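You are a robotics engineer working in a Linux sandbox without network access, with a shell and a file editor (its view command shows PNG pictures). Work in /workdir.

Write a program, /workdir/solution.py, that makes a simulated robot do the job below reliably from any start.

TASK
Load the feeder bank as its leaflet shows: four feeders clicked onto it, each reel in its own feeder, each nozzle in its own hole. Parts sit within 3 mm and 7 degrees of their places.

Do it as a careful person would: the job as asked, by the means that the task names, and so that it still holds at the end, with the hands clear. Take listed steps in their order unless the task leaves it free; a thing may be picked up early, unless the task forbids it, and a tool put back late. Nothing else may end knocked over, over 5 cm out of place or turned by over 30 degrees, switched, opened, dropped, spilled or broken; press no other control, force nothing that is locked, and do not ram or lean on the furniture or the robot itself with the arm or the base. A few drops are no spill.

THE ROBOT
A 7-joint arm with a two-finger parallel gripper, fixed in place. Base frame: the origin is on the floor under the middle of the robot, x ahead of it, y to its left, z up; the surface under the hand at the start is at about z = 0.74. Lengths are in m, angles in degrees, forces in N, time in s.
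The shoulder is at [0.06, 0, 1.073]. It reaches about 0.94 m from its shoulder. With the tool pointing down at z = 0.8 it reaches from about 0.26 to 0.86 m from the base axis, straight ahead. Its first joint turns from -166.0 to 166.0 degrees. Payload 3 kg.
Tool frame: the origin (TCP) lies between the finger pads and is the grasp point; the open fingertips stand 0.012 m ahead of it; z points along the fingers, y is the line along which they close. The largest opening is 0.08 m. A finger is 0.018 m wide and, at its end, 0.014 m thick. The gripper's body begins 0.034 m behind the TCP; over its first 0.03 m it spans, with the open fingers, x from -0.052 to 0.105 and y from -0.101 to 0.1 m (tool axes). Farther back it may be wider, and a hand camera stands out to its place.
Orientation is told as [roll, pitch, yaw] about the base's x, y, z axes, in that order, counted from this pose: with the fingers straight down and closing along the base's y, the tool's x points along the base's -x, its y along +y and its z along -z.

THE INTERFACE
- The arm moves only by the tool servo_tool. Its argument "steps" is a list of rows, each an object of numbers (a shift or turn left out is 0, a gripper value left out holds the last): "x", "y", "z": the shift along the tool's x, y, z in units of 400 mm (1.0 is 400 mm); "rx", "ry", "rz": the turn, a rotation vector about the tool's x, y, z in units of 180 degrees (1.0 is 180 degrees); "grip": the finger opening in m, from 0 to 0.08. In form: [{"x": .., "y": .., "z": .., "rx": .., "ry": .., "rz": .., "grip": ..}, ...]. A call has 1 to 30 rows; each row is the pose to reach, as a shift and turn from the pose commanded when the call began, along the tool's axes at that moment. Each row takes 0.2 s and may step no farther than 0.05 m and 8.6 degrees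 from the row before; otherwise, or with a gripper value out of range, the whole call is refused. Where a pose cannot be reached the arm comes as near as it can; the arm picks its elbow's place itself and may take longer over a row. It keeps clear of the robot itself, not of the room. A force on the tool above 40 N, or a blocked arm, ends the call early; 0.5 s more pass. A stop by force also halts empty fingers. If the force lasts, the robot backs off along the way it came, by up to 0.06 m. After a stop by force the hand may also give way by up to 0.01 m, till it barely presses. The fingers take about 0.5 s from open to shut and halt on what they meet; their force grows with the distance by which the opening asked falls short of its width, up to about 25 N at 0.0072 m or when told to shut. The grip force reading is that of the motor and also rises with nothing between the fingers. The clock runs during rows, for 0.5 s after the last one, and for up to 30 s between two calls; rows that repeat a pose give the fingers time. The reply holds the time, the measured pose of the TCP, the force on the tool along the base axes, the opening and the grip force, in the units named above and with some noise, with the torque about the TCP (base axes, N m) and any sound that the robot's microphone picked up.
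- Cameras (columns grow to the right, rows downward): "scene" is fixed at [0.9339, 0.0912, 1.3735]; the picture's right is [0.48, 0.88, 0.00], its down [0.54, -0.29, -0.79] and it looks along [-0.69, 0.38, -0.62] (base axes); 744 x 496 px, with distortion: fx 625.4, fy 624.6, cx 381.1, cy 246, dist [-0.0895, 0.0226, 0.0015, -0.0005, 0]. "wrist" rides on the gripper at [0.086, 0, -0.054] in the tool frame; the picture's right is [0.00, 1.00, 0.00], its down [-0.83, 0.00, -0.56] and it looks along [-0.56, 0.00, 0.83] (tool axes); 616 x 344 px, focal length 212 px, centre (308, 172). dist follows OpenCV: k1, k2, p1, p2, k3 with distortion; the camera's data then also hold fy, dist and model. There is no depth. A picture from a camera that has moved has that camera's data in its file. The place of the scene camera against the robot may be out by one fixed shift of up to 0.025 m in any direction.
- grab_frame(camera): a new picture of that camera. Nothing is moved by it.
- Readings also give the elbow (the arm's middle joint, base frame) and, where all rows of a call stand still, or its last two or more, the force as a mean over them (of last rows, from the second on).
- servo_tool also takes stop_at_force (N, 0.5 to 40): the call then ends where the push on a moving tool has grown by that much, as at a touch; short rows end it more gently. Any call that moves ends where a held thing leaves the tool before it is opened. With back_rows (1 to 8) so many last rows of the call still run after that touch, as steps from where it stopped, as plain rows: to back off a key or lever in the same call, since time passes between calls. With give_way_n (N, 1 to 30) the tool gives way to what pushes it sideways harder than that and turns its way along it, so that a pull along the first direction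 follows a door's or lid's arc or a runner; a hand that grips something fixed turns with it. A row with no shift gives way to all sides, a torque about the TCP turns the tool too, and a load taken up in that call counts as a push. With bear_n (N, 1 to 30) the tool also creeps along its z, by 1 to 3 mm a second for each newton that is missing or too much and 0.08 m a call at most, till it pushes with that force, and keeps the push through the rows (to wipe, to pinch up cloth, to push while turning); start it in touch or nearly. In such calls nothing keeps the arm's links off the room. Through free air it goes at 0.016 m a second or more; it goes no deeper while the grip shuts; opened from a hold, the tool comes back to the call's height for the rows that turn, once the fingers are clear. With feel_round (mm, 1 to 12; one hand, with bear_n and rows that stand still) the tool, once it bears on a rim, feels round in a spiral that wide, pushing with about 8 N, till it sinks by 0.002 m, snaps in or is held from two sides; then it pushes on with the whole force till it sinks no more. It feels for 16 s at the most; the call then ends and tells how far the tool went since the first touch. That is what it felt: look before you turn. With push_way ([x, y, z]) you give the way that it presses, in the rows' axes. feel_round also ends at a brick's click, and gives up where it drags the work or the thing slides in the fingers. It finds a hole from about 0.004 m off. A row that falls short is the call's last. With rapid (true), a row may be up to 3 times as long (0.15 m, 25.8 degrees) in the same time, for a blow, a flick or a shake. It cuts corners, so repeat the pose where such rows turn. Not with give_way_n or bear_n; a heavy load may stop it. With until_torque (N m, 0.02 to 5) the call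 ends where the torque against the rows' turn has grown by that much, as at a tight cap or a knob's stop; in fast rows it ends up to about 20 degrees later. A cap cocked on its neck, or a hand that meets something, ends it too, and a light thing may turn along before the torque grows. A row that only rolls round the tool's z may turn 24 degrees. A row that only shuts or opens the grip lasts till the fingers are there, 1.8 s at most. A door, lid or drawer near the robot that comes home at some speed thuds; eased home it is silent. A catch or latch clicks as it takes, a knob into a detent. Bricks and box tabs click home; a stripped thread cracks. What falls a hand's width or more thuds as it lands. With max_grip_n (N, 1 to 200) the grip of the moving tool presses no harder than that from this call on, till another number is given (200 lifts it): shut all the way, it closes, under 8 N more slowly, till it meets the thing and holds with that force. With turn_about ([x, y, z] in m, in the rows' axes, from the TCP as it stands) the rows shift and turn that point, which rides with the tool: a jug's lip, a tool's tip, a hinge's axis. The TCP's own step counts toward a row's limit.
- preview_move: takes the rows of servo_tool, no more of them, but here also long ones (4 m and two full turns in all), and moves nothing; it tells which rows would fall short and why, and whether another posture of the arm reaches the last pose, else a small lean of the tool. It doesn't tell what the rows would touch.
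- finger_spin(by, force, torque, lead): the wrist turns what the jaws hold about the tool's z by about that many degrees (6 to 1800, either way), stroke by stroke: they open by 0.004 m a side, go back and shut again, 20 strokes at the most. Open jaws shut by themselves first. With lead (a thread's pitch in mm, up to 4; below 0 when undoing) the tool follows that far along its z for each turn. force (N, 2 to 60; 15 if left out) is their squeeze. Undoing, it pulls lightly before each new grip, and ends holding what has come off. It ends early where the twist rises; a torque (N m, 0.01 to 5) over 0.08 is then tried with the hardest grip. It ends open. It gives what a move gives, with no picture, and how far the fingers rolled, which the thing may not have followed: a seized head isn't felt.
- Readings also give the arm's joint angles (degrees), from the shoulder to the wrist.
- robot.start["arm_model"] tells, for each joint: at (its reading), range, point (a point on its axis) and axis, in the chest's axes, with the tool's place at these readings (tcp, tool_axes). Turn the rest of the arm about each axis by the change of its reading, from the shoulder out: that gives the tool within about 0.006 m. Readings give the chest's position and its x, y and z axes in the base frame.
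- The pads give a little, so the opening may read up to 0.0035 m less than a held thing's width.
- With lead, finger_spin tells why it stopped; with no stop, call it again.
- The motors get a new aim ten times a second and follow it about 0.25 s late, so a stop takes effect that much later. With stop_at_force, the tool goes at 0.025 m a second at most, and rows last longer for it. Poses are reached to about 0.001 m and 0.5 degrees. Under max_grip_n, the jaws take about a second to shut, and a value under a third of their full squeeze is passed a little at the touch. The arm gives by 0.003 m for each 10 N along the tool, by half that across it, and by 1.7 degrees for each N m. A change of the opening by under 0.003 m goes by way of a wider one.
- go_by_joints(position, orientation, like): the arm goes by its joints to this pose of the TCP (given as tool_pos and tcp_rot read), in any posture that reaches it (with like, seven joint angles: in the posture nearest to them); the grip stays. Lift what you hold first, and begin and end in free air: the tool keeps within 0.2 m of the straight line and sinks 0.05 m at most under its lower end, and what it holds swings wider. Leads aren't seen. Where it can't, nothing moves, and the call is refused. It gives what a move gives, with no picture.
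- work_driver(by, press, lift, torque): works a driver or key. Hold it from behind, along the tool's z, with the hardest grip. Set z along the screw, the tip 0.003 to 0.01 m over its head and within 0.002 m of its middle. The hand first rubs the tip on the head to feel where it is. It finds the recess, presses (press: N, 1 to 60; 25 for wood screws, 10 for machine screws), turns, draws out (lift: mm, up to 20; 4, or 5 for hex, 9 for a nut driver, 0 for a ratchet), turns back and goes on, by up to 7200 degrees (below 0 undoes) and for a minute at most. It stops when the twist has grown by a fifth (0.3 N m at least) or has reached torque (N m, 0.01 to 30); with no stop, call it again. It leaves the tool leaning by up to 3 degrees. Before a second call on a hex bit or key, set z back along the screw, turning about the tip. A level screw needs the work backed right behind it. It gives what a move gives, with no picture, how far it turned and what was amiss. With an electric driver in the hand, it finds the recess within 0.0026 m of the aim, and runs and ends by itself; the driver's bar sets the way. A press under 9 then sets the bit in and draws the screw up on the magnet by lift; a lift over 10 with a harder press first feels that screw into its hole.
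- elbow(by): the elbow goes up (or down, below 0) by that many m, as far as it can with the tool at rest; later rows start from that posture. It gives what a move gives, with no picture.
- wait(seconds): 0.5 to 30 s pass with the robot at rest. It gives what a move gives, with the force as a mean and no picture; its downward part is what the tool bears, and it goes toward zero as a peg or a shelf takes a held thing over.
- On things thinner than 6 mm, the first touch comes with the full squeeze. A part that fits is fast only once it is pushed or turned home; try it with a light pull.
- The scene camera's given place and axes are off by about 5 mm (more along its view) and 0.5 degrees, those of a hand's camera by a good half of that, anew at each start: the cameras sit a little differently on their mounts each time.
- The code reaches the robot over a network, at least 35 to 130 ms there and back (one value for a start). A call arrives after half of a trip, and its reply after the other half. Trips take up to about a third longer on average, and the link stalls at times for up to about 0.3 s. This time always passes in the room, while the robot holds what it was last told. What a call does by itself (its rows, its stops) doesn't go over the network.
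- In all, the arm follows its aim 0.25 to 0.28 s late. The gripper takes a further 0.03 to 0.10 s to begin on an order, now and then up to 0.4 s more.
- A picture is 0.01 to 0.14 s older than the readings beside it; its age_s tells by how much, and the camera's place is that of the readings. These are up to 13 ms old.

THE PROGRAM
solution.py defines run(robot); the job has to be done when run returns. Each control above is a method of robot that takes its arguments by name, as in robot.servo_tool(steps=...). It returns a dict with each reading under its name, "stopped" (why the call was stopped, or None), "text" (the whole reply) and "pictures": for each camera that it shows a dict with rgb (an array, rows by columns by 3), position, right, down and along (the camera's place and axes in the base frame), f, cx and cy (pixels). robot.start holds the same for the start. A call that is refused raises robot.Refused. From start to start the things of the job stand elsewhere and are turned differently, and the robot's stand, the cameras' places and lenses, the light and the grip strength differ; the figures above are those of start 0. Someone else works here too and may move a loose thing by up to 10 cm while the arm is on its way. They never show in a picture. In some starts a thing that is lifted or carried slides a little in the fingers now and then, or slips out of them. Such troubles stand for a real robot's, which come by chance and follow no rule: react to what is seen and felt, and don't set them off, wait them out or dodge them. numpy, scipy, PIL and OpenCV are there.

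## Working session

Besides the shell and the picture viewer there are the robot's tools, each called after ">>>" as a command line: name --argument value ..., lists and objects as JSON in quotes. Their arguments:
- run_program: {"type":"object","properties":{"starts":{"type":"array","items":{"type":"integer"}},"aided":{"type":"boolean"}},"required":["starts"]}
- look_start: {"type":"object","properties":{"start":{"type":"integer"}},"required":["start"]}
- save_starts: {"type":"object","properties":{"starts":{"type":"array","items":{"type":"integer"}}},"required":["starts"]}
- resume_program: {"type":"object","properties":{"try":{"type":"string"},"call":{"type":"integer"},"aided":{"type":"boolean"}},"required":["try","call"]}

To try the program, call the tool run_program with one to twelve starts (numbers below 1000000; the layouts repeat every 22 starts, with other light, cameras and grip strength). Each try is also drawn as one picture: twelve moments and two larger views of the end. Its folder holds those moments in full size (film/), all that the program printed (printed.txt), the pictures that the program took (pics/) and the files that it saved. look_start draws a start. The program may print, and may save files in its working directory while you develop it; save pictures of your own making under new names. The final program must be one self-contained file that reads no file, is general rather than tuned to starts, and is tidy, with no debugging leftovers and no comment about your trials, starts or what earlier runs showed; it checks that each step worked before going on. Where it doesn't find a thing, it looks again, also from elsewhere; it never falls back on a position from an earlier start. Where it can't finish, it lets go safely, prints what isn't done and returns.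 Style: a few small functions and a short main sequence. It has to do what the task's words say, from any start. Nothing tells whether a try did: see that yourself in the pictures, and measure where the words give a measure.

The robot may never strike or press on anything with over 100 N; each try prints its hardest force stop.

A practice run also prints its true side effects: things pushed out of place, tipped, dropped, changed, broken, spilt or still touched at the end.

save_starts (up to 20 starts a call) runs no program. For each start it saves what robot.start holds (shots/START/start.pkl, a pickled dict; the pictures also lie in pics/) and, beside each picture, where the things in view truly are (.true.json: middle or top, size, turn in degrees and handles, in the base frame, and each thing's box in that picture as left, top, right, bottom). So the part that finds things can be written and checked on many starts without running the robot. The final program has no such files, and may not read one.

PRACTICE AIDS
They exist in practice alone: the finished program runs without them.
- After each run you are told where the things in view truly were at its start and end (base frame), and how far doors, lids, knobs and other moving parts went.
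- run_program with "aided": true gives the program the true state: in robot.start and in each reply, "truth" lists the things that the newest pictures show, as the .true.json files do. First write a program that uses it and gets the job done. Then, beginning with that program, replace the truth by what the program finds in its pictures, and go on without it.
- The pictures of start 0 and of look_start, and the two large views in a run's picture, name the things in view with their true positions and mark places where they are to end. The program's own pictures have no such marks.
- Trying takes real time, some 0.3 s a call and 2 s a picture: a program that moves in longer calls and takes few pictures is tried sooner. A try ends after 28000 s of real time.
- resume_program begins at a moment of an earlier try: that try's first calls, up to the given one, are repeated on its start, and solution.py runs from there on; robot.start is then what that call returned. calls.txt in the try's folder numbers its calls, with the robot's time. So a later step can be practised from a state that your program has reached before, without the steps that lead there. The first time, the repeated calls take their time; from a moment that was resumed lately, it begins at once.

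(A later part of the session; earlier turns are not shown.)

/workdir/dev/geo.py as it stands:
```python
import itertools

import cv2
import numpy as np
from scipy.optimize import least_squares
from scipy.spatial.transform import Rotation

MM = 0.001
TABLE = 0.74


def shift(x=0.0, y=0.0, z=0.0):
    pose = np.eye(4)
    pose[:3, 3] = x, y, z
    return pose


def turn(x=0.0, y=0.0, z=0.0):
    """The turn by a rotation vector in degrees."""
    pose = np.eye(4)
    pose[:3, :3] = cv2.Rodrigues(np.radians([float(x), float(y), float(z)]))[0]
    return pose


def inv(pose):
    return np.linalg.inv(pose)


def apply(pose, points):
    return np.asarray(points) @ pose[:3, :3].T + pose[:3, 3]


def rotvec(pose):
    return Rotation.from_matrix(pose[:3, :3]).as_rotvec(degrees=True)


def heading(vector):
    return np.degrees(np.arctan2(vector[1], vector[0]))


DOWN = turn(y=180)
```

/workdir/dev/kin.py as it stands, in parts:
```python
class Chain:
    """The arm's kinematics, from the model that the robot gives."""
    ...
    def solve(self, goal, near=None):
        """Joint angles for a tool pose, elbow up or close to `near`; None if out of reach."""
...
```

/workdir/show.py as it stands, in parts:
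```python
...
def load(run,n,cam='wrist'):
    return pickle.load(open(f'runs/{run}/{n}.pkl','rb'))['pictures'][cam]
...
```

```bash
cd /workdir; cat > mont.py <<'E'
import sys,pickle,cv2,numpy as np
def mont(ims,out,cols=2,s=1):
    ims=[cv2.resize(np.ascontiguousarray(i[...,::-1]),None,fx=s,fy=s,interpolation=cv2.INTER_CUBIC) for i in ims]
    H=max(i.shape[0] for i in ims);W=max(i.shape[1] for i in ims)
    ims=[cv2.copyMakeBorder(i,0,H-i.shape[0],0,W-i.shape[1],0) for i in ims]
    while len(ims)%cols: ims.append(ims[0]*0)
    cv2.imwrite(out,np.vstack([np.hstack(ims[k:k+cols]) for k in range(0,len(ims),cols)]))
E
python3 -c "
from mont import *
d=pickle.load(open('runs/007_start9/data.pkl','rb'))
mont([v[1]['rgb'] for v in d['views']],'v/a.png')
print([t for t in d['truth'] if t['name']=='tape feeder' and t['tilt']][:1])
import json;print([t for t in json.load(open('shots/9/pics/000_scene.true.json'))['things'] if t['name']=='tape feeder'][0])"
```

```text
[{'name': 'tape feeder', 'centre': [0.444, 0.242, 0.753], 'size': [0.018, 0.152, 0.054], 'yaw': -144.0, 'tilt': 90, 'foot_top_z': [0.74, 0.765]}]
{'name': 'tape feeder', 'centre': [0.444, 0.242, 0.753], 'size': [0.018, 0.152, 0.054], 'yaw': -144.0, 'tilt': 90, 'foot_top_z': [0.74, 0.765], 'box': [284, 182, 368, 221]}
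```

View /workdir/v/a.png

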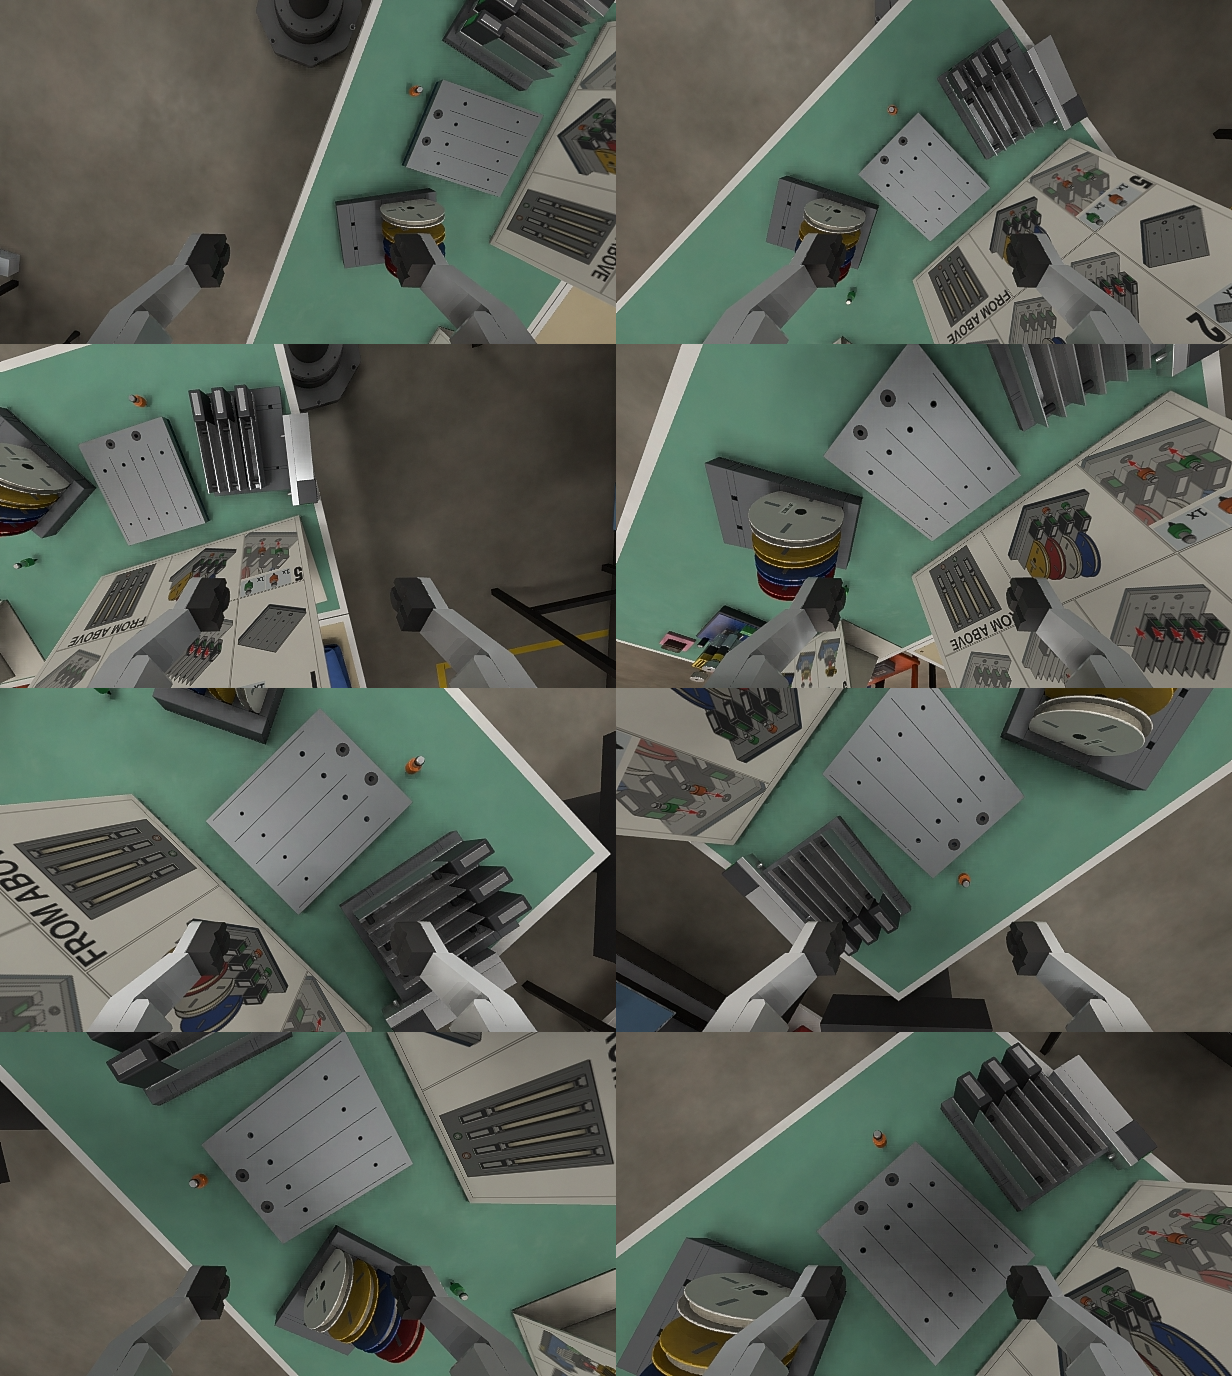

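```bash
cd /workdir; cat > dev/boxes.py <<'E'


def box(x, y, z):
    """A box between the given limits (mm), as a pose whose axes are as long as its half sides."""
    limits = np.array([x, y, z], float) * MM
    return shift(*limits.mean(1)) @ np.diag([*np.ptp(limits, axis=1) / 2, 1])


def gaps(these, those):
    """How far each of these boxes stays from the nearest of those."""
    a, b = np.broadcast_arrays(np.array(these)[:, None, :3], np.array(those)[None, :, :3])
    sides_a, sides_b = a[..., :3].swapaxes(-1, -2), b[..., :3].swapaxes(-1, -2)
    sides = np.concatenate([sides_a, sides_b], -2)
    crossed = np.cross(sides_a[..., None, :], sides_b[..., None, :, :]).reshape(*a.shape[:2], 9, 3)
    axes = np.concatenate([sides, crossed], -2)
    axes = axes / (np.linalg.norm(axes, axis=-1, keepdims=True) + 1e-15)
    apart = np.abs(axes @ (b - a)[..., 3:])[..., 0] - np.abs(axes @ sides.swapaxes(-1, -2)).sum(-1)
    return apart.max(-1).min(-1)


HAND = [box((-24, 24), (-101, 101), (-65, -34)), box((-32, 32), (-105, 105), (-150, -65)),
        box((-52, -24), (-19, 19), (-80, -34)), box((66, 106), (-17, 17), (-80, -35)),
        box((24, 80), (-8, 8), (-105, -58)), box((-55, 55), (-60, 60), (-200, -100)),
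        box((-80, 80), (-80, 80), (-290, -170))]


def fingers(opening):
    half = opening / MM / 2
    return [box((-9, 9), (side * half, side * (half + thick)), length)
            for side in (-1, 1) for thick, length in ((14, (-8, 12)), (24, (-34, -8)))]
E
cat > dev/collect.py <<'E'

import pickle, time
def tool_of(r):
    T=shift(*r['tool_pos']); T[:3,:3]=Rotation.from_euler('xyz',r['tcp_rot'],degrees=True).as_matrix(); return T@DOWN
CAM=np.array([.086,0,-.054])
def run(robot):
    ch=Chain(robot.start); out={'start':robot.start,'views':[],'truth':[]}
    log=open('log.txt','w'); cur=[tool_of(robot.start)]
    def add(ts):
        for t in ts:
            if not any(o['name']==t['name'] and np.allclose(o['centre'],t['centre'],atol=.003) for o in out['truth']): out['truth'].append(t)
    add(robot.start['truth'])
    def obst():
        o=[]
        for t in out['truth']:
            s=np.array(t['size'])*500; P=shift(*t['centre'])@turn(z=t['yaw'])
            if t['name']=='tape feeder' and t['tilt']>45: s=np.array([90,90,14])
            if 'leaflet' in t['name']:
                o.append(shift(*t['centre'][:2],.74)@turn(z=t['yaw'])@shift(y=-.0965)@turn(x=-22)@box((-215,215),(-5,100),(0,300)))
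            else: o.append(P@box(*[(-v,v) for v in s]))
        return o
    def free(T): return gaps([T@b for b in HAND+fingers(.08)],obst()).min()>.015
    def jo(T):
        q=ch.solve(T)
        if q is None: return None
        try: r=robot.go_by_joints(position=T[:3,3].tolist(),orientation=Rotation.from_matrix((T@DOWN)[:3,:3]).as_euler('xyz',degrees=True).tolist(),like=q.tolist())
        except robot.Refused as e: print('refused',e,file=log); return None
        cur[0]=T; return r
    def go(T,name):
        if ch.solve(T) is None or (T[2,3]<1.03 and not free(T)): print('no',name,file=log); return False
        if T[2,3]<1.0 or cur[0][2,3]<1.0:
            for X in (cur[0],T):
                if X[2,3]<.99: jo(shift(z=.99-X[2,3])@X)
        r=jo(T)
        if r is None: return False
        g=robot.grab_frame(camera='wrist'); out['views'].append((name,g['pictures']['wrist'],{k:v for k,v in r.items() if k not in('truth','pictures')})); add(g['truth'])
        print(name,r['joint angles'],r['t'],r['stopped'],file=log); return True
    def hover(p,yaw,z,pitch=0): return shift(p[0],p[1],z)@turn(z=yaw)@turn(y=pitch)@DOWN
    bank=[t for t in out['truth'] if t['name']=='feeder bank'][0]
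    b=np.array(bank['centre']); az=heading(b)
    for r,offs,dy in((.52,(-25,0,25),0),(.74,(18,0,-18),180)):
        for o in offs:
            a=np.radians(az+o); go(hover([r*np.cos(a),r*np.sin(a)],az+o+dy,1.07),f's{dy}_{o}')
    b[2]=.762
    for k,(dy,p) in enumerate(((180,0),(90,30),(0,30))):
        R=turn(z=az+dy)@turn(y=p)@DOWN
        look=R[:3,:3]@np.array([-.34,0,.94])
        go(shift(*(b-look*.25-R[:3,:3]@CAM))@R,f'c{k}')
    for k,t in enumerate(list(out['truth'])):
        c=np.array(t['centre']); az=heading(c)
        if t['name']=='tape feeder' and t['tilt']>45:
            for y in(0,180): go(hover(c,t['yaw']+90+y,.89),f'lie{k}_{y}')
        if t['name']=='feeder stand':
            for y in(0,180): go(hover(c,t['yaw']+90+y,.86),f'stand_{y}')
        if t['name']=='reel stand':
            for y in(0,180): go(hover(apply(shift(*c)@turn(z=t['yaw']),[0,.03,0]),t['yaw']+90+y,.91),f'reel_{y}')
        if t['name']=='placer nozzle':
            c=c*min(1,.8/np.hypot(*c[:2]))
            go(hover(c,az,.87),f'noz{k}') or go(hover(c,az,.92),f'noz{k}')
    pickle.dump(out,open('data.pkl','wb'))
E
cat dev/geo.py dev/boxes.py dev/kin.py dev/collect.py > solution.py
```

```text
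(no output)
```

>>> run_program --starts '[22,23,24,27,29,30,31,33,38,40,42,43]' --aided true

```text
start 22: the program ran to its end; ended at 64 s after 43 calls; force stops 0; side effects: none; picture: runs/008_start22/film.png
truly, at the start (base frame, m): feeder bank middle [0.365, 0.507, 0.751], turned 0.0 degrees; mini reel middle [0.594, 0.543, 0.793], turned 8.0 degrees; mini reel middle [0.527, 0.534, 0.793], turned 8.0 degrees; mini reel middle [0.628, 0.547, 0.793], turned 8.0 degrees; mini reel middle [0.56, 0.538, 0.793], turned 8.0 degrees; placer nozzle middle [0.603, 0.409, 0.756], turned 84.0 degrees; placer nozzle middle [0.326, 0.628, 0.756], turned 79.0 degrees; tape feeder middle [0.148, 0.395, 0.772], turned -1.0 degrees; tape feeder middle [0.182, 0.394, 0.772], turned -1.0 degrees; tape feeder middle [0.216, 0.394, 0.772], turned -1.0 degrees; tape feeder middle [0.25, 0.393, 0.772], turned -1.0 degrees; feeder stand middle [0.199, 0.394, 0.746], turned -1.0 degrees; reel stand middle [0.581, 0.51, 0.751], turned 8.0 degrees
truly, at the end (base frame, m): feeder bank middle [0.365, 0.507, 0.751], turned 0.0 degrees; mini reel middle [0.594, 0.543, 0.793], turned 8.0 degrees; mini reel middle [0.527, 0.534, 0.793], turned 8.0 degrees; mini reel middle [0.628, 0.547, 0.793], turned 8.0 degrees; mini reel middle [0.56, 0.538, 0.793], turned 8.0 degrees; placer nozzle middle [0.603, 0.409, 0.756], turned 84.0 degrees; placer nozzle middle [0.326, 0.628, 0.756], turned 79.0 degrees; tape feeder middle [0.148, 0.395, 0.772], turned -1.0 degrees; tape feeder middle [0.182, 0.394, 0.772], turned -1.0 degrees; tape feeder middle [0.216, 0.394, 0.772], turned -1.0 degrees; tape feeder middle [0.25, 0.393, 0.772], turned -1.0 degrees;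 reel stand middle [0.581, 0.51, 0.751], turned 8.0 degrees; feeder bank leaflet middle [0.365, 0.749, 0.873], turned 0.0 degrees; drive fan middle [0.97, 0.505, 0.805], turned 0.0 degrees; drive heat sink middle [0.97, 0.505, 0.786], turned 0.0 degrees; new module middle [0.97, 0.505, 0.767], turned 0.0 degrees

start 23: the program ran to its end; ended at 92 s after 59 calls; force stops 0; side effects: none; picture: runs/008_start23/film.png
truly, at the start (base frame, m): feeder bank middle [0.612, 0.143, 0.751], turned -42.0 degrees; mini reel middle [0.77, -0.011, 0.793], turned -39.0 degrees; mini reel middle [0.717, 0.031, 0.793], turned -39.0 degrees; mini reel middle [0.797, -0.033, 0.793], turned -39.0 degrees; mini reel middle [0.744, 0.01, 0.793], turned -39.0 degrees; placer nozzle middle [0.859, 0.04, 0.756], turned -168.0 degrees; placer nozzle middle [0.578, -0.054, 0.756], turned 102.0 degrees; tape feeder middle [0.429, 0.314, 0.772], turned -45.0 degrees; tape feeder middle [0.363, 0.16, 0.749], turned -143.0 degrees; tape feeder middle [0.477, 0.266, 0.772], turned -45.0 degrees; tape feeder middle [0.502, 0.03, 0.749], turned -117.0 degrees; feeder stand middle [0.465, 0.278, 0.746], turned -45.0 degrees; feeder bank leaflet middle [0.752, 0.307, 0.873], turned -45.0 degrees; reel stand middle [0.738, -0.025, 0.751], turned -39.0 degrees
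truly, at the end (base frame, m): feeder bank middle [0.612, 0.143, 0.751], turned -42.0 degrees; mini reel middle [0.77, -0.011, 0.793], turned -39.0 degrees; mini reel middle [0.717, 0.031, 0.793], turned -39.0 degrees; mini reel middle [0.797, -0.033, 0.793], turned -39.0 degrees; mini reel middle [0.744, 0.01, 0.793], turned -39.0 degrees; placer nozzle middle [0.859, 0.04, 0.756], turned -168.0 degrees; placer nozzle middle [0.578, -0.054, 0.756], turned 102.0 degrees; tape feeder middle [0.429, 0.314, 0.772], turned -45.0 degrees; tape feeder middle [0.363, 0.16, 0.749], turned -143.0 degrees; tape feeder middle [0.477, 0.266, 0.772], turned -45.0 degrees; tape feeder middle [0.502, 0.03, 0.749], turned -117.0 degrees; reel stand middle [0.738, -0.025, 0.751], turned -39.0 degrees; feeder bank leaflet middle [0.752, 0.307, 0.873], turned -45.0 degrees; thumb nut middle [0.982, -0.268, 0.83], turned -45.0 degrees; finger guard middle [1.008, -0.293, 0.818], turned -45.0 degrees; drive fan middle [1.008, -0.293, 0.805], turned -45.0 degrees

start 24: the program ran to its end; ended at 77 s after 51 calls; force stops 0; side effects: none; picture: runs/008_start24/film.png
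truly, at the start (base frame, m): feeder bank middle [0.38, 0.504, 0.751], turned 178.0 degrees; mini reel middle [0.571, 0.467, 0.793], turned -2.0 degrees; mini reel middle [0.504, 0.469, 0.793], turned -2.0 degrees; mini reel middle [0.605, 0.465, 0.793], turned -2.0 degrees; mini reel middle [0.538, 0.468, 0.793], turned -2.0 degrees; placer nozzle middle [0.271, 0.481, 0.756], turned 19.0 degrees; placer nozzle middle [0.68, 0.559, 0.756], turned -74.0 degrees; tape feeder middle [0.124, 0.544, 0.772], turned -5.0 degrees; tape feeder middle [0.207, 0.341, 0.749], turned -64.0 degrees; tape feeder middle [0.191, 0.538, 0.772], turned -5.0 degrees; tape feeder middle [0.225, 0.535, 0.772], turned -5.0 degrees; feeder stand middle [0.174, 0.539, 0.746], turned -5.0 degrees; feeder bank leaflet middle [0.365, 0.749, 0.873], turned 0.0 degrees; reel stand middle [0.553, 0.436, 0.751], turned -2.0 degrees
truly, at the end (base frame, m): feeder bank middle [0.38, 0.504, 0.751], turned 178.0 degrees; mini reel middle [0.571, 0.467, 0.793], turned -2.0 degrees; mini reel middle [0.504, 0.469, 0.793], turned -2.0 degrees; mini reel middle [0.605, 0.465, 0.793], turned -2.0 degrees; mini reel middle [0.538, 0.468, 0.793], turned -2.0 degrees; placer nozzle middle [0.271, 0.481, 0.756], turned 19.0 degrees; placer nozzle middle [0.68, 0.559, 0.756], turned -74.0 degrees; tape feeder middle [0.124, 0.544, 0.772], turned -5.0 degrees; tape feeder middle [0.207, 0.341, 0.749], turned -64.0 degrees; tape feeder middle [0.191, 0.538, 0.772], turned -5.0 degrees; tape feeder middle [0.225, 0.535, 0.772], turned -5.0 degrees; reel stand middle [0.553, 0.436, 0.751], turned -2.0 degrees; feeder bank leaflet middle [0.365, 0.749, 0.873], turned 0.0 degrees; thumb nut middle [0.934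, 0.505, 0.83], turned 0.0 degrees; feeder stand middle [0.174, 0.539, 0.746], turned -5.0 degrees; finger guard middle [0.97, 0.505, 0.818], turned 0.0 degrees

start 27: the program ran to its end; ended at 71 s after 47 calls; force stops 0; side effects: none; picture: runs/008_start27/film.png
truly, at the start (base frame, m): feeder bank middle [0.461, 0.489, 0.751], turned -2.0 degrees; mini reel middle [0.666, 0.471, 0.793], turned -4.0 degrees; mini reel middle [0.598, 0.475, 0.793], turned -4.0 degrees; mini reel middle [0.7, 0.468, 0.793], turned -4.0 degrees; mini reel middle [0.632, 0.473, 0.793], turned -4.0 degrees; placer nozzle middle [0.556, 0.305, 0.756], turned -151.0 degrees; placer nozzle middle [0.766, 0.497, 0.756], turned 139.0 degrees; tape feeder middle [0.194, 0.306, 0.749], turned -56.0 degrees; tape feeder middle [0.265, 0.476, 0.772], turned 0.0 degrees; tape feeder middle [0.299, 0.476, 0.772], turned 0.0 degrees; tape feeder middle [0.333, 0.477, 0.772], turned 0.0 degrees; feeder stand middle [0.282, 0.476, 0.746], turned 0.0 degrees
truly, at the end (base frame, m): feeder bank middle [0.461, 0.489, 0.751], turned -2.0 degrees; mini reel middle [0.666, 0.471, 0.793], turned -4.0 degrees; mini reel middle [0.598, 0.475, 0.793], turned -4.0 degrees; mini reel middle [0.7, 0.468, 0.793], turned -4.0 degrees; mini reel middle [0.632, 0.473, 0.793], turned -4.0 degrees; placer nozzle middle [0.556, 0.305, 0.756], turned -151.0 degrees; placer nozzle middle [0.766, 0.497, 0.756], turned 139.0 degrees; tape feeder middle [0.194, 0.306, 0.749], turned -56.0 degrees; tape feeder middle [0.265, 0.476, 0.772], turned 0.0 degrees; tape feeder middle [0.299, 0.476, 0.772], turned 0.0 degrees; tape feeder middle [0.333, 0.477, 0.772], turned 0.0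 degrees; reel stand middle [0.647, 0.44, 0.751], turned -4.0 degrees; feeder bank leaflet middle [0.465, 0.699, 0.873], turned 0.0 degrees; feeder stand middle [0.282, 0.476, 0.746], turned 0.0 degrees; motor drive middle [1.07, 0.455, 0.787], turned 0.0 degrees

start 29: the program ran to its end; ended at 78 s after 52 calls; force stops 0; side effects: none; picture: runs/008_start29/film.png
truly, at the start (base frame, m): feeder bank middle [0.384, 0.494, 0.751], turned -38.0 degrees; mini reel middle [0.5, 0.292, 0.793], turned -51.0 degrees; mini reel middle [0.458, 0.345, 0.793], turned -51.0 degrees; mini reel middle [0.521, 0.265, 0.793], turned -51.0 degrees; mini reel middle [0.479, 0.318, 0.793], turned -51.0 degrees; placer nozzle middle [0.227, 0.463, 0.756], turned -125.0 degrees; placer nozzle middle [0.636, 0.358, 0.756], turned 59.0 degrees; tape feeder middle [0.24, 0.676, 0.772], turned -49.0 degrees; tape feeder middle [0.084, 0.57, 0.749], turned 165.0 degrees; tape feeder middle [0.285, 0.625, 0.772], turned -49.0 degrees; tape feeder middle [0.307, 0.599, 0.772], turned -49.0 degrees; reel stand middle [0.465, 0.285, 0.751], turned -51.0 degrees; feeder bank leaflet middle [0.54, 0.66, 0.873], turned -45.0 degrees; thumb nut middle [0.77, 0.086, 0.83], turned -45.0 degrees; feeder stand middle [0.274, 0.637, 0.746], turned -49.0 degrees
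truly, at the end (base frame, m): feeder bank middle [0.384, 0.494, 0.751], turned -38.0 degrees; mini reel middle [0.5, 0.292, 0.793], turned -51.0 degrees; mini reel middle [0.458, 0.345, 0.793], turned -51.0 degrees; mini reel middle [0.521, 0.265, 0.793], turned -51.0 degrees; mini reel middle [0.479, 0.318, 0.793], turned -51.0 degrees; placer nozzle middle [0.227, 0.463, 0.756], turned -125.0 degrees; tape feeder middle [0.24, 0.676, 0.772], turned -49.0 degrees; tape feeder middle [0.084, 0.57, 0.749], turned 165.0 degrees; tape feeder middle [0.285, 0.625, 0.772], turned -49.0 degrees; tape feeder middle [0.307, 0.599, 0.772], turned -49.0 degrees; feeder stand middle [0.274, 0.637, 0.746], turned -49.0 degrees; feeder bank leaflet middle [0.54, 0.66, 0.873], turned -45.0 degrees; reel stand middle [0.465, 0.285, 0.751], turned -51.0 degrees

start 30: the program ran to its end; ended at 77 s after 55 calls; force stops 0; side effects: none; picture: runs/008_start30/film.png
truly, at the start (base frame, m): feeder bank middle [0.599, 0.017, 0.751], turned -36.0 degrees; mini reel middle [0.803, -0.094, 0.793], turned -16.0 degrees; mini reel middle [0.738, -0.075, 0.793], turned -16.0 degrees; mini reel middle [0.836, -0.103, 0.793], turned -16.0 degrees; mini reel middle [0.77, -0.085, 0.793], turned -16.0 degrees; placer nozzle middle [0.823, -0.238, 0.756], turned -63.0 degrees; placer nozzle middle [0.574, -0.146, 0.756], turned -38.0 degrees; tape feeder middle [0.464, 0.208, 0.772], turned -45.0 degrees; tape feeder middle [0.488, 0.184, 0.772], turned -45.0 degrees; tape feeder middle [0.399, 0.212, 0.749], turned -40.0 degrees; tape feeder middle [0.536, 0.136, 0.772], turned -45.0 degrees
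truly, at the end (base frame, m): feeder bank middle [0.599, 0.017, 0.751], turned -36.0 degrees; mini reel middle [0.803, -0.094, 0.793], turned -16.0 degrees; mini reel middle [0.738, -0.075, 0.793], turned -16.0 degrees; mini reel middle [0.836, -0.103, 0.793], turned -16.0 degrees; mini reel middle [0.77, -0.085, 0.793], turned -16.0 degrees; placer nozzle middle [0.823, -0.238, 0.756], turned -63.0 degrees; placer nozzle middle [0.574, -0.146, 0.756], turned -38.0 degrees; tape feeder middle [0.464, 0.208, 0.772], turned -45.0 degrees; tape feeder middle [0.488, 0.184, 0.772], turned -45.0 degrees; tape feeder middle [0.399, 0.212, 0.749], turned -40.0 degrees; tape feeder middle [0.536, 0.136, 0.772], turned -45.0 degrees; feeder stand middle [0.5, 0.172, 0.746], turned -45.0 degrees; feeder bank leaflet middle [0.788, 0.201, 0.873], turned -45.0 degrees; reel stand middle [0.779, -0.119, 0.751], turned -16.0 degrees

start 31: the program ran to its end; ended at 74 s after 47 calls; force stops 0; side effects: none; picture: runs/008_start31/film.png
truly, at the start (base frame, m): feeder bank middle [0.619, 0.028, 0.751], turned -43.0 degrees; mini reel middle [0.742, -0.144, 0.793], turned -17.0 degrees; mini reel middle [0.677, -0.125, 0.793], turned -17.0 degrees; mini reel middle [0.774, -0.154, 0.793], turned -17.0 degrees; mini reel middle [0.709, -0.134, 0.793], turned -17.0 degrees; placer nozzle middle [0.879, -0.117, 0.756], turned -152.0 degrees; placer nozzle middle [0.495, -0.034, 0.756], turned 57.0 degrees; tape feeder middle [0.444, 0.242, 0.753], turned -144.0 degrees; tape feeder middle [0.456, 0.161, 0.772], turned -54.0 degrees; tape feeder middle [0.476, 0.134, 0.772], turned -54.0 degrees; tape feeder middle [0.496, 0.106, 0.772], turned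 -54.0 degrees; reel stand middle [0.716, -0.169, 0.751], turned -17.0 degrees
truly, at the end (base frame, m): feeder bank middle [0.619, 0.028, 0.751], turned -43.0 degrees; mini reel middle [0.742, -0.144, 0.793], turned -17.0 degrees; mini reel middle [0.677, -0.125, 0.793], turned -17.0 degrees; mini reel middle [0.774, -0.154, 0.793], turned -17.0 degrees; mini reel middle [0.709, -0.134, 0.793], turned -17.0 degrees; placer nozzle middle [0.879, -0.117, 0.756], turned -152.0 degrees; placer nozzle middle [0.495, -0.034, 0.756], turned 57.0 degrees; tape feeder middle [0.444, 0.242, 0.753], turned -144.0 degrees; tape feeder middle [0.456, 0.161, 0.772], turned -54.0 degrees; tape feeder middle [0.476, 0.134, 0.772], turned -54.0 degrees; tape feeder middle [0.496, 0.106, 0.772], turned -54.0 degrees; feeder stand middle [0.466, 0.147, 0.746], turned -54.0 degrees; feeder bank leaflet middle [0.749, 0.223, 0.873], turned -42.0 degrees; reel stand middle [0.716, -0.169, 0.751], turned -17.0 degrees

start 33: the program ran to its end; ended at 71 s after 47 calls; force stops 0; side effects: none; picture: runs/008_start33/film.png
truly, at the start (base frame, m): feeder bank middle [0.465, 0.457, 0.751], turned 0.0 degrees; mini reel middle [0.695, 0.459, 0.793], turned 10.0 degrees; mini reel middle [0.628, 0.447, 0.793], turned 10.0 degrees; mini reel middle [0.729, 0.465, 0.793], turned 10.0 degrees; mini reel middle [0.662, 0.453, 0.793], turned 10.0 degrees; placer nozzle middle [0.595, 0.466, 0.756], turned 89.0 degrees; placer nozzle middle [0.369, 0.338, 0.756], turned 170.0 degrees; tape feeder middle [0.231, 0.475, 0.772], turned 0.0 degrees; tape feeder middle [0.352, 0.296, 0.749], turned 0.0 degrees; tape feeder middle [0.299, 0.475, 0.772], turned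 0.0 degrees; tape feeder middle [0.333, 0.475, 0.772], turned 0.0 degrees; feeder stand middle [0.282, 0.475, 0.746], turned 0.0 degrees
truly, at the end (base frame, m): feeder bank middle [0.465, 0.457, 0.751], turned 0.0 degrees; mini reel middle [0.695, 0.459, 0.793], turned 10.0 degrees; mini reel middle [0.628, 0.447, 0.793], turned 10.0 degrees; mini reel middle [0.729, 0.465, 0.793], turned 10.0 degrees; mini reel middle [0.662, 0.453, 0.793], turned 10.0 degrees; placer nozzle middle [0.595, 0.466, 0.756], turned 89.0 degrees; placer nozzle middle [0.369, 0.338, 0.756], turned 170.0 degrees; tape feeder middle [0.231, 0.475, 0.772], turned 0.0 degrees; tape feeder middle [0.352, 0.296, 0.749], turned 0.0 degrees; tape feeder middle [0.299, 0.475, 0.772], turned 0.0 degrees; tape feeder middle [0.333, 0.475, 0.772], turned 0.0 degrees; reel stand middle [0.684, 0.425, 0.751], turned 10.0 degrees; feeder bank leaflet middle [0.461, 0.687, 0.873], turned -2.0 degrees; motor drive middle [1.07, 0.455, 0.787], turned 0.0 degrees; feeder stand middle [0.282, 0.475, 0.746], turned 0.0 degrees

start 38: the program ran to its end; ended at 71 s after 50 calls; force stops 0; side effects: none; picture: runs/008_start38/film.png
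truly, at the start (base frame, m): feeder bank middle [0.457, 0.463, 0.751], turned 0.0 degrees; mini reel middle [0.691, 0.495, 0.793], turned -6.0 degrees; mini reel middle [0.624, 0.502, 0.793], turned -6.0 degrees; mini reel middle [0.725, 0.492, 0.793], turned -6.0 degrees; mini reel middle [0.658, 0.499, 0.793], turned -6.0 degrees; placer nozzle middle [0.595, 0.503, 0.756], turned -80.0 degrees; placer nozzle middle [0.751, 0.338, 0.756], turned -7.0 degrees; tape feeder middle [0.231, 0.493, 0.772], turned -1.0 degrees; tape feeder middle [0.265, 0.493, 0.772], turned -1.0 degrees; tape feeder middle [0.299, 0.492, 0.772], turned -1.0 degrees; tape feeder middle [0.574, 0.308, 0.749], turned -80.0 degrees
truly, at the end (base frame, m): feeder bank middle [0.457, 0.463, 0.751], turned 0.0 degrees; mini reel middle [0.691, 0.495, 0.793], turned -6.0 degrees; mini reel middle [0.624, 0.502, 0.793], turned -6.0 degrees; mini reel middle [0.725, 0.492, 0.793], turned -6.0 degrees; mini reel middle [0.658, 0.499, 0.793], turned -6.0 degrees; placer nozzle middle [0.751, 0.338, 0.756], turned -7.0 degrees; tape feeder middle [0.231, 0.493, 0.772], turned -1.0 degrees; tape feeder middle [0.265, 0.493, 0.772], turned -1.0 degrees; tape feeder middle [0.299, 0.492, 0.772], turned -1.0 degrees; tape feeder middle [0.574, 0.308, 0.749], turned -80.0 degrees; reel stand middle [0.671, 0.466, 0.751], turned -6.0 degrees; feeder bank leaflet middle [0.469, 0.699, 0.873], turned -1.0 degrees; thumb nut middle [1.034, 0.455, 0.83], turned 0.0 degrees; finger guard middle [1.07, 0.455, 0.818], turned 0.0 degrees; drive fan middle [1.07, 0.455, 0.805], turned 0.0 degrees; drive heat sink middle [1.07, 0.455, 0.786], turned 0.0 degrees

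start 40: the program ran to its end; ended at 76 s after 51 calls; force stops 0; side effects: none; picture: runs/008_start40/film.png
truly, at the start (base frame, m): feeder bank middle [0.256, 0.606, 0.751], turned -43.0 degrees; mini reel middle [0.469, 0.518, 0.793], turned -45.0 degrees; mini reel middle [0.421, 0.566, 0.793], turned -45.0 degrees; mini reel middle [0.493, 0.494, 0.793], turned -45.0 degrees; mini reel middle [0.445, 0.542, 0.793], turned -45.0 degrees; placer nozzle middle [0.321, 0.751, 0.756], turned -176.0 degrees; placer nozzle middle [0.577, 0.445, 0.756], turned 45.0 degrees; tape feeder middle [0.055, 0.79, 0.749], turned -25.0 degrees; tape feeder middle [0.17, 0.785, 0.772], turned -45.0 degrees; tape feeder middle [0.194, 0.761, 0.772], turned -45.0 degrees; tape feeder middle [0.218, 0.737, 0.772], turned -45.0 degrees
truly, at the end (base frame, m): feeder bank middle [0.256, 0.606, 0.751], turned -43.0 degrees; mini reel middle [0.469, 0.518, 0.793], turned -45.0 degrees; mini reel middle [0.421, 0.566, 0.793], turned -45.0 degrees; mini reel middle [0.493, 0.494, 0.793], turned -45.0 degrees; mini reel middle [0.445, 0.542, 0.793], turned -45.0 degrees; placer nozzle middle [0.321, 0.751, 0.756], turned -176.0 degrees; placer nozzle middle [0.577, 0.445, 0.756], turned 45.0 degrees; tape feeder middle [0.055, 0.79, 0.749], turned -25.0 degrees; tape feeder middle [0.17, 0.785, 0.772], turned -45.0 degrees; tape feeder middle [0.194, 0.761, 0.772], turned -45.0 degrees; tape feeder middle [0.218, 0.737, 0.772], turned -45.0 degrees; feeder stand middle [0.182, 0.773, 0.746], turned -45.0 degrees; feeder bank leaflet middle [0.469, 0.802, 0.873], turned -45.0 degrees; reel stand middle [0.435, 0.508, 0.751], turned -45.0 degrees

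start 42: the program ran to its end; ended at 80 s after 55 calls; force stops 0; side effects: none; picture: runs/008_start42/film.png
truly, at the start (base frame, m): feeder bank middle [0.316, 0.505, 0.751], turned 11.0 degrees; mini reel middle [0.524, 0.595, 0.793], turned -1.0 degrees; mini reel middle [0.456, 0.596, 0.793], turned -1.0 degrees; mini reel middle [0.558, 0.595, 0.793], turned -1.0 degrees; mini reel middle [0.49, 0.595, 0.793], turned -1.0 degrees; placer nozzle middle [0.469, 0.677, 0.756], turned 130.0 degrees; placer nozzle middle [0.605, 0.498, 0.756], turned -94.0 degrees; tape feeder middle [0.075, 0.525, 0.772], turned 5.0 degrees; tape feeder middle [0.109, 0.528, 0.772], turned 5.0 degrees; tape feeder middle [0.143, 0.53, 0.772], turned 5.0 degrees; tape feeder middle [0.12, 0.684, 0.749], turned -158.0 degrees; feeder stand middle [0.126, 0.529, 0.746], turned 5.0 degrees
truly, at the end (base frame, m): feeder bank middle [0.316, 0.505, 0.751], turned 11.0 degrees; mini reel middle [0.524, 0.595, 0.793], turned -1.0 degrees; mini reel middle [0.456, 0.596, 0.793], turned -1.0 degrees; mini reel middle [0.558, 0.595, 0.793], turned -1.0 degrees; mini reel middle [0.49, 0.595, 0.793], turned -1.0 degrees; placer nozzle middle [0.469, 0.677, 0.756], turned 130.0 degrees; placer nozzle middle [0.605, 0.498, 0.756], turned -94.0 degrees; tape feeder middle [0.109, 0.528, 0.772], turned 5.0 degrees; tape feeder middle [0.143, 0.53, 0.772], turned 5.0 degrees; tape feeder middle [0.12, 0.684, 0.749], turned -158.0 degrees; reel stand middle [0.507, 0.564, 0.751], turned -1.0 degrees; feeder bank leaflet middle [0.334, 0.801, 0.873], turned -1.0 degrees; thumb nut middle [0.884, 0.555, 0.83], turned 0.0 degrees; feeder stand middle [0.126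, 0.529, 0.746], turned 5.0 degrees; finger guard middle [0.92, 0.555, 0.818], turned 0.0 degrees; drive fan middle [0.92, 0.555, 0.805], turned 0.0 degrees

start 43: the program ran to its end; ended at 72 s after 47 calls; force stops 0; side effects: none; picture: runs/008_start43/film.png
truly, at the start (base frame, m): feeder bank middle [0.475, 0.483, 0.751], turned 0.0 degrees; mini reel middle [0.665, 0.498, 0.793], turned 0.0 degrees; mini reel middle [0.597, 0.498, 0.793], turned 0.0 degrees; mini reel middle [0.699, 0.498, 0.793], turned 0.0 degrees; mini reel middle [0.631, 0.498, 0.793], turned 0.0 degrees; placer nozzle middle [0.735, 0.411, 0.756], turned -15.0 degrees; placer nozzle middle [0.629, 0.365, 0.756], turned -101.0 degrees; tape feeder middle [0.366, 0.301, 0.749], turned 61.0 degrees; tape feeder middle [0.289, 0.49, 0.772], turned 2.0 degrees; tape feeder middle [0.323, 0.491, 0.772], turned 2.0 degrees; tape feeder middle [0.357, 0.492, 0.772], turned 2.0 degrees; feeder stand middle [0.306, 0.491, 0.746], turned 2.0 degrees
truly, at the end (base frame, m): feeder bank middle [0.475, 0.483, 0.751], turned 0.0 degrees; mini reel middle [0.665, 0.498, 0.793], turned 0.0 degrees; mini reel middle [0.597, 0.498, 0.793], turned 0.0 degrees; mini reel middle [0.699, 0.498, 0.793], turned 0.0 degrees; mini reel middle [0.631, 0.498, 0.793], turned 0.0 degrees; placer nozzle middle [0.735, 0.411, 0.756], turned -15.0 degrees; placer nozzle middle [0.629, 0.365, 0.756], turned -101.0 degrees; tape feeder middle [0.366, 0.301, 0.749], turned 61.0 degrees; tape feeder middle [0.289, 0.49, 0.772], turned 2.0 degrees; tape feeder middle [0.323, 0.491, 0.772], turned 2.0 degrees; tape feeder middle [0.357, 0.492, 0.772], turned 2.0 degrees; reel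 stand middle [0.648, 0.467, 0.751], turned 0.0 degrees; feeder bank leaflet middle [0.476, 0.696, 0.873], turned 0.0 degrees; feeder stand middle [0.306, 0.491, 0.746], turned 2.0 degrees
```

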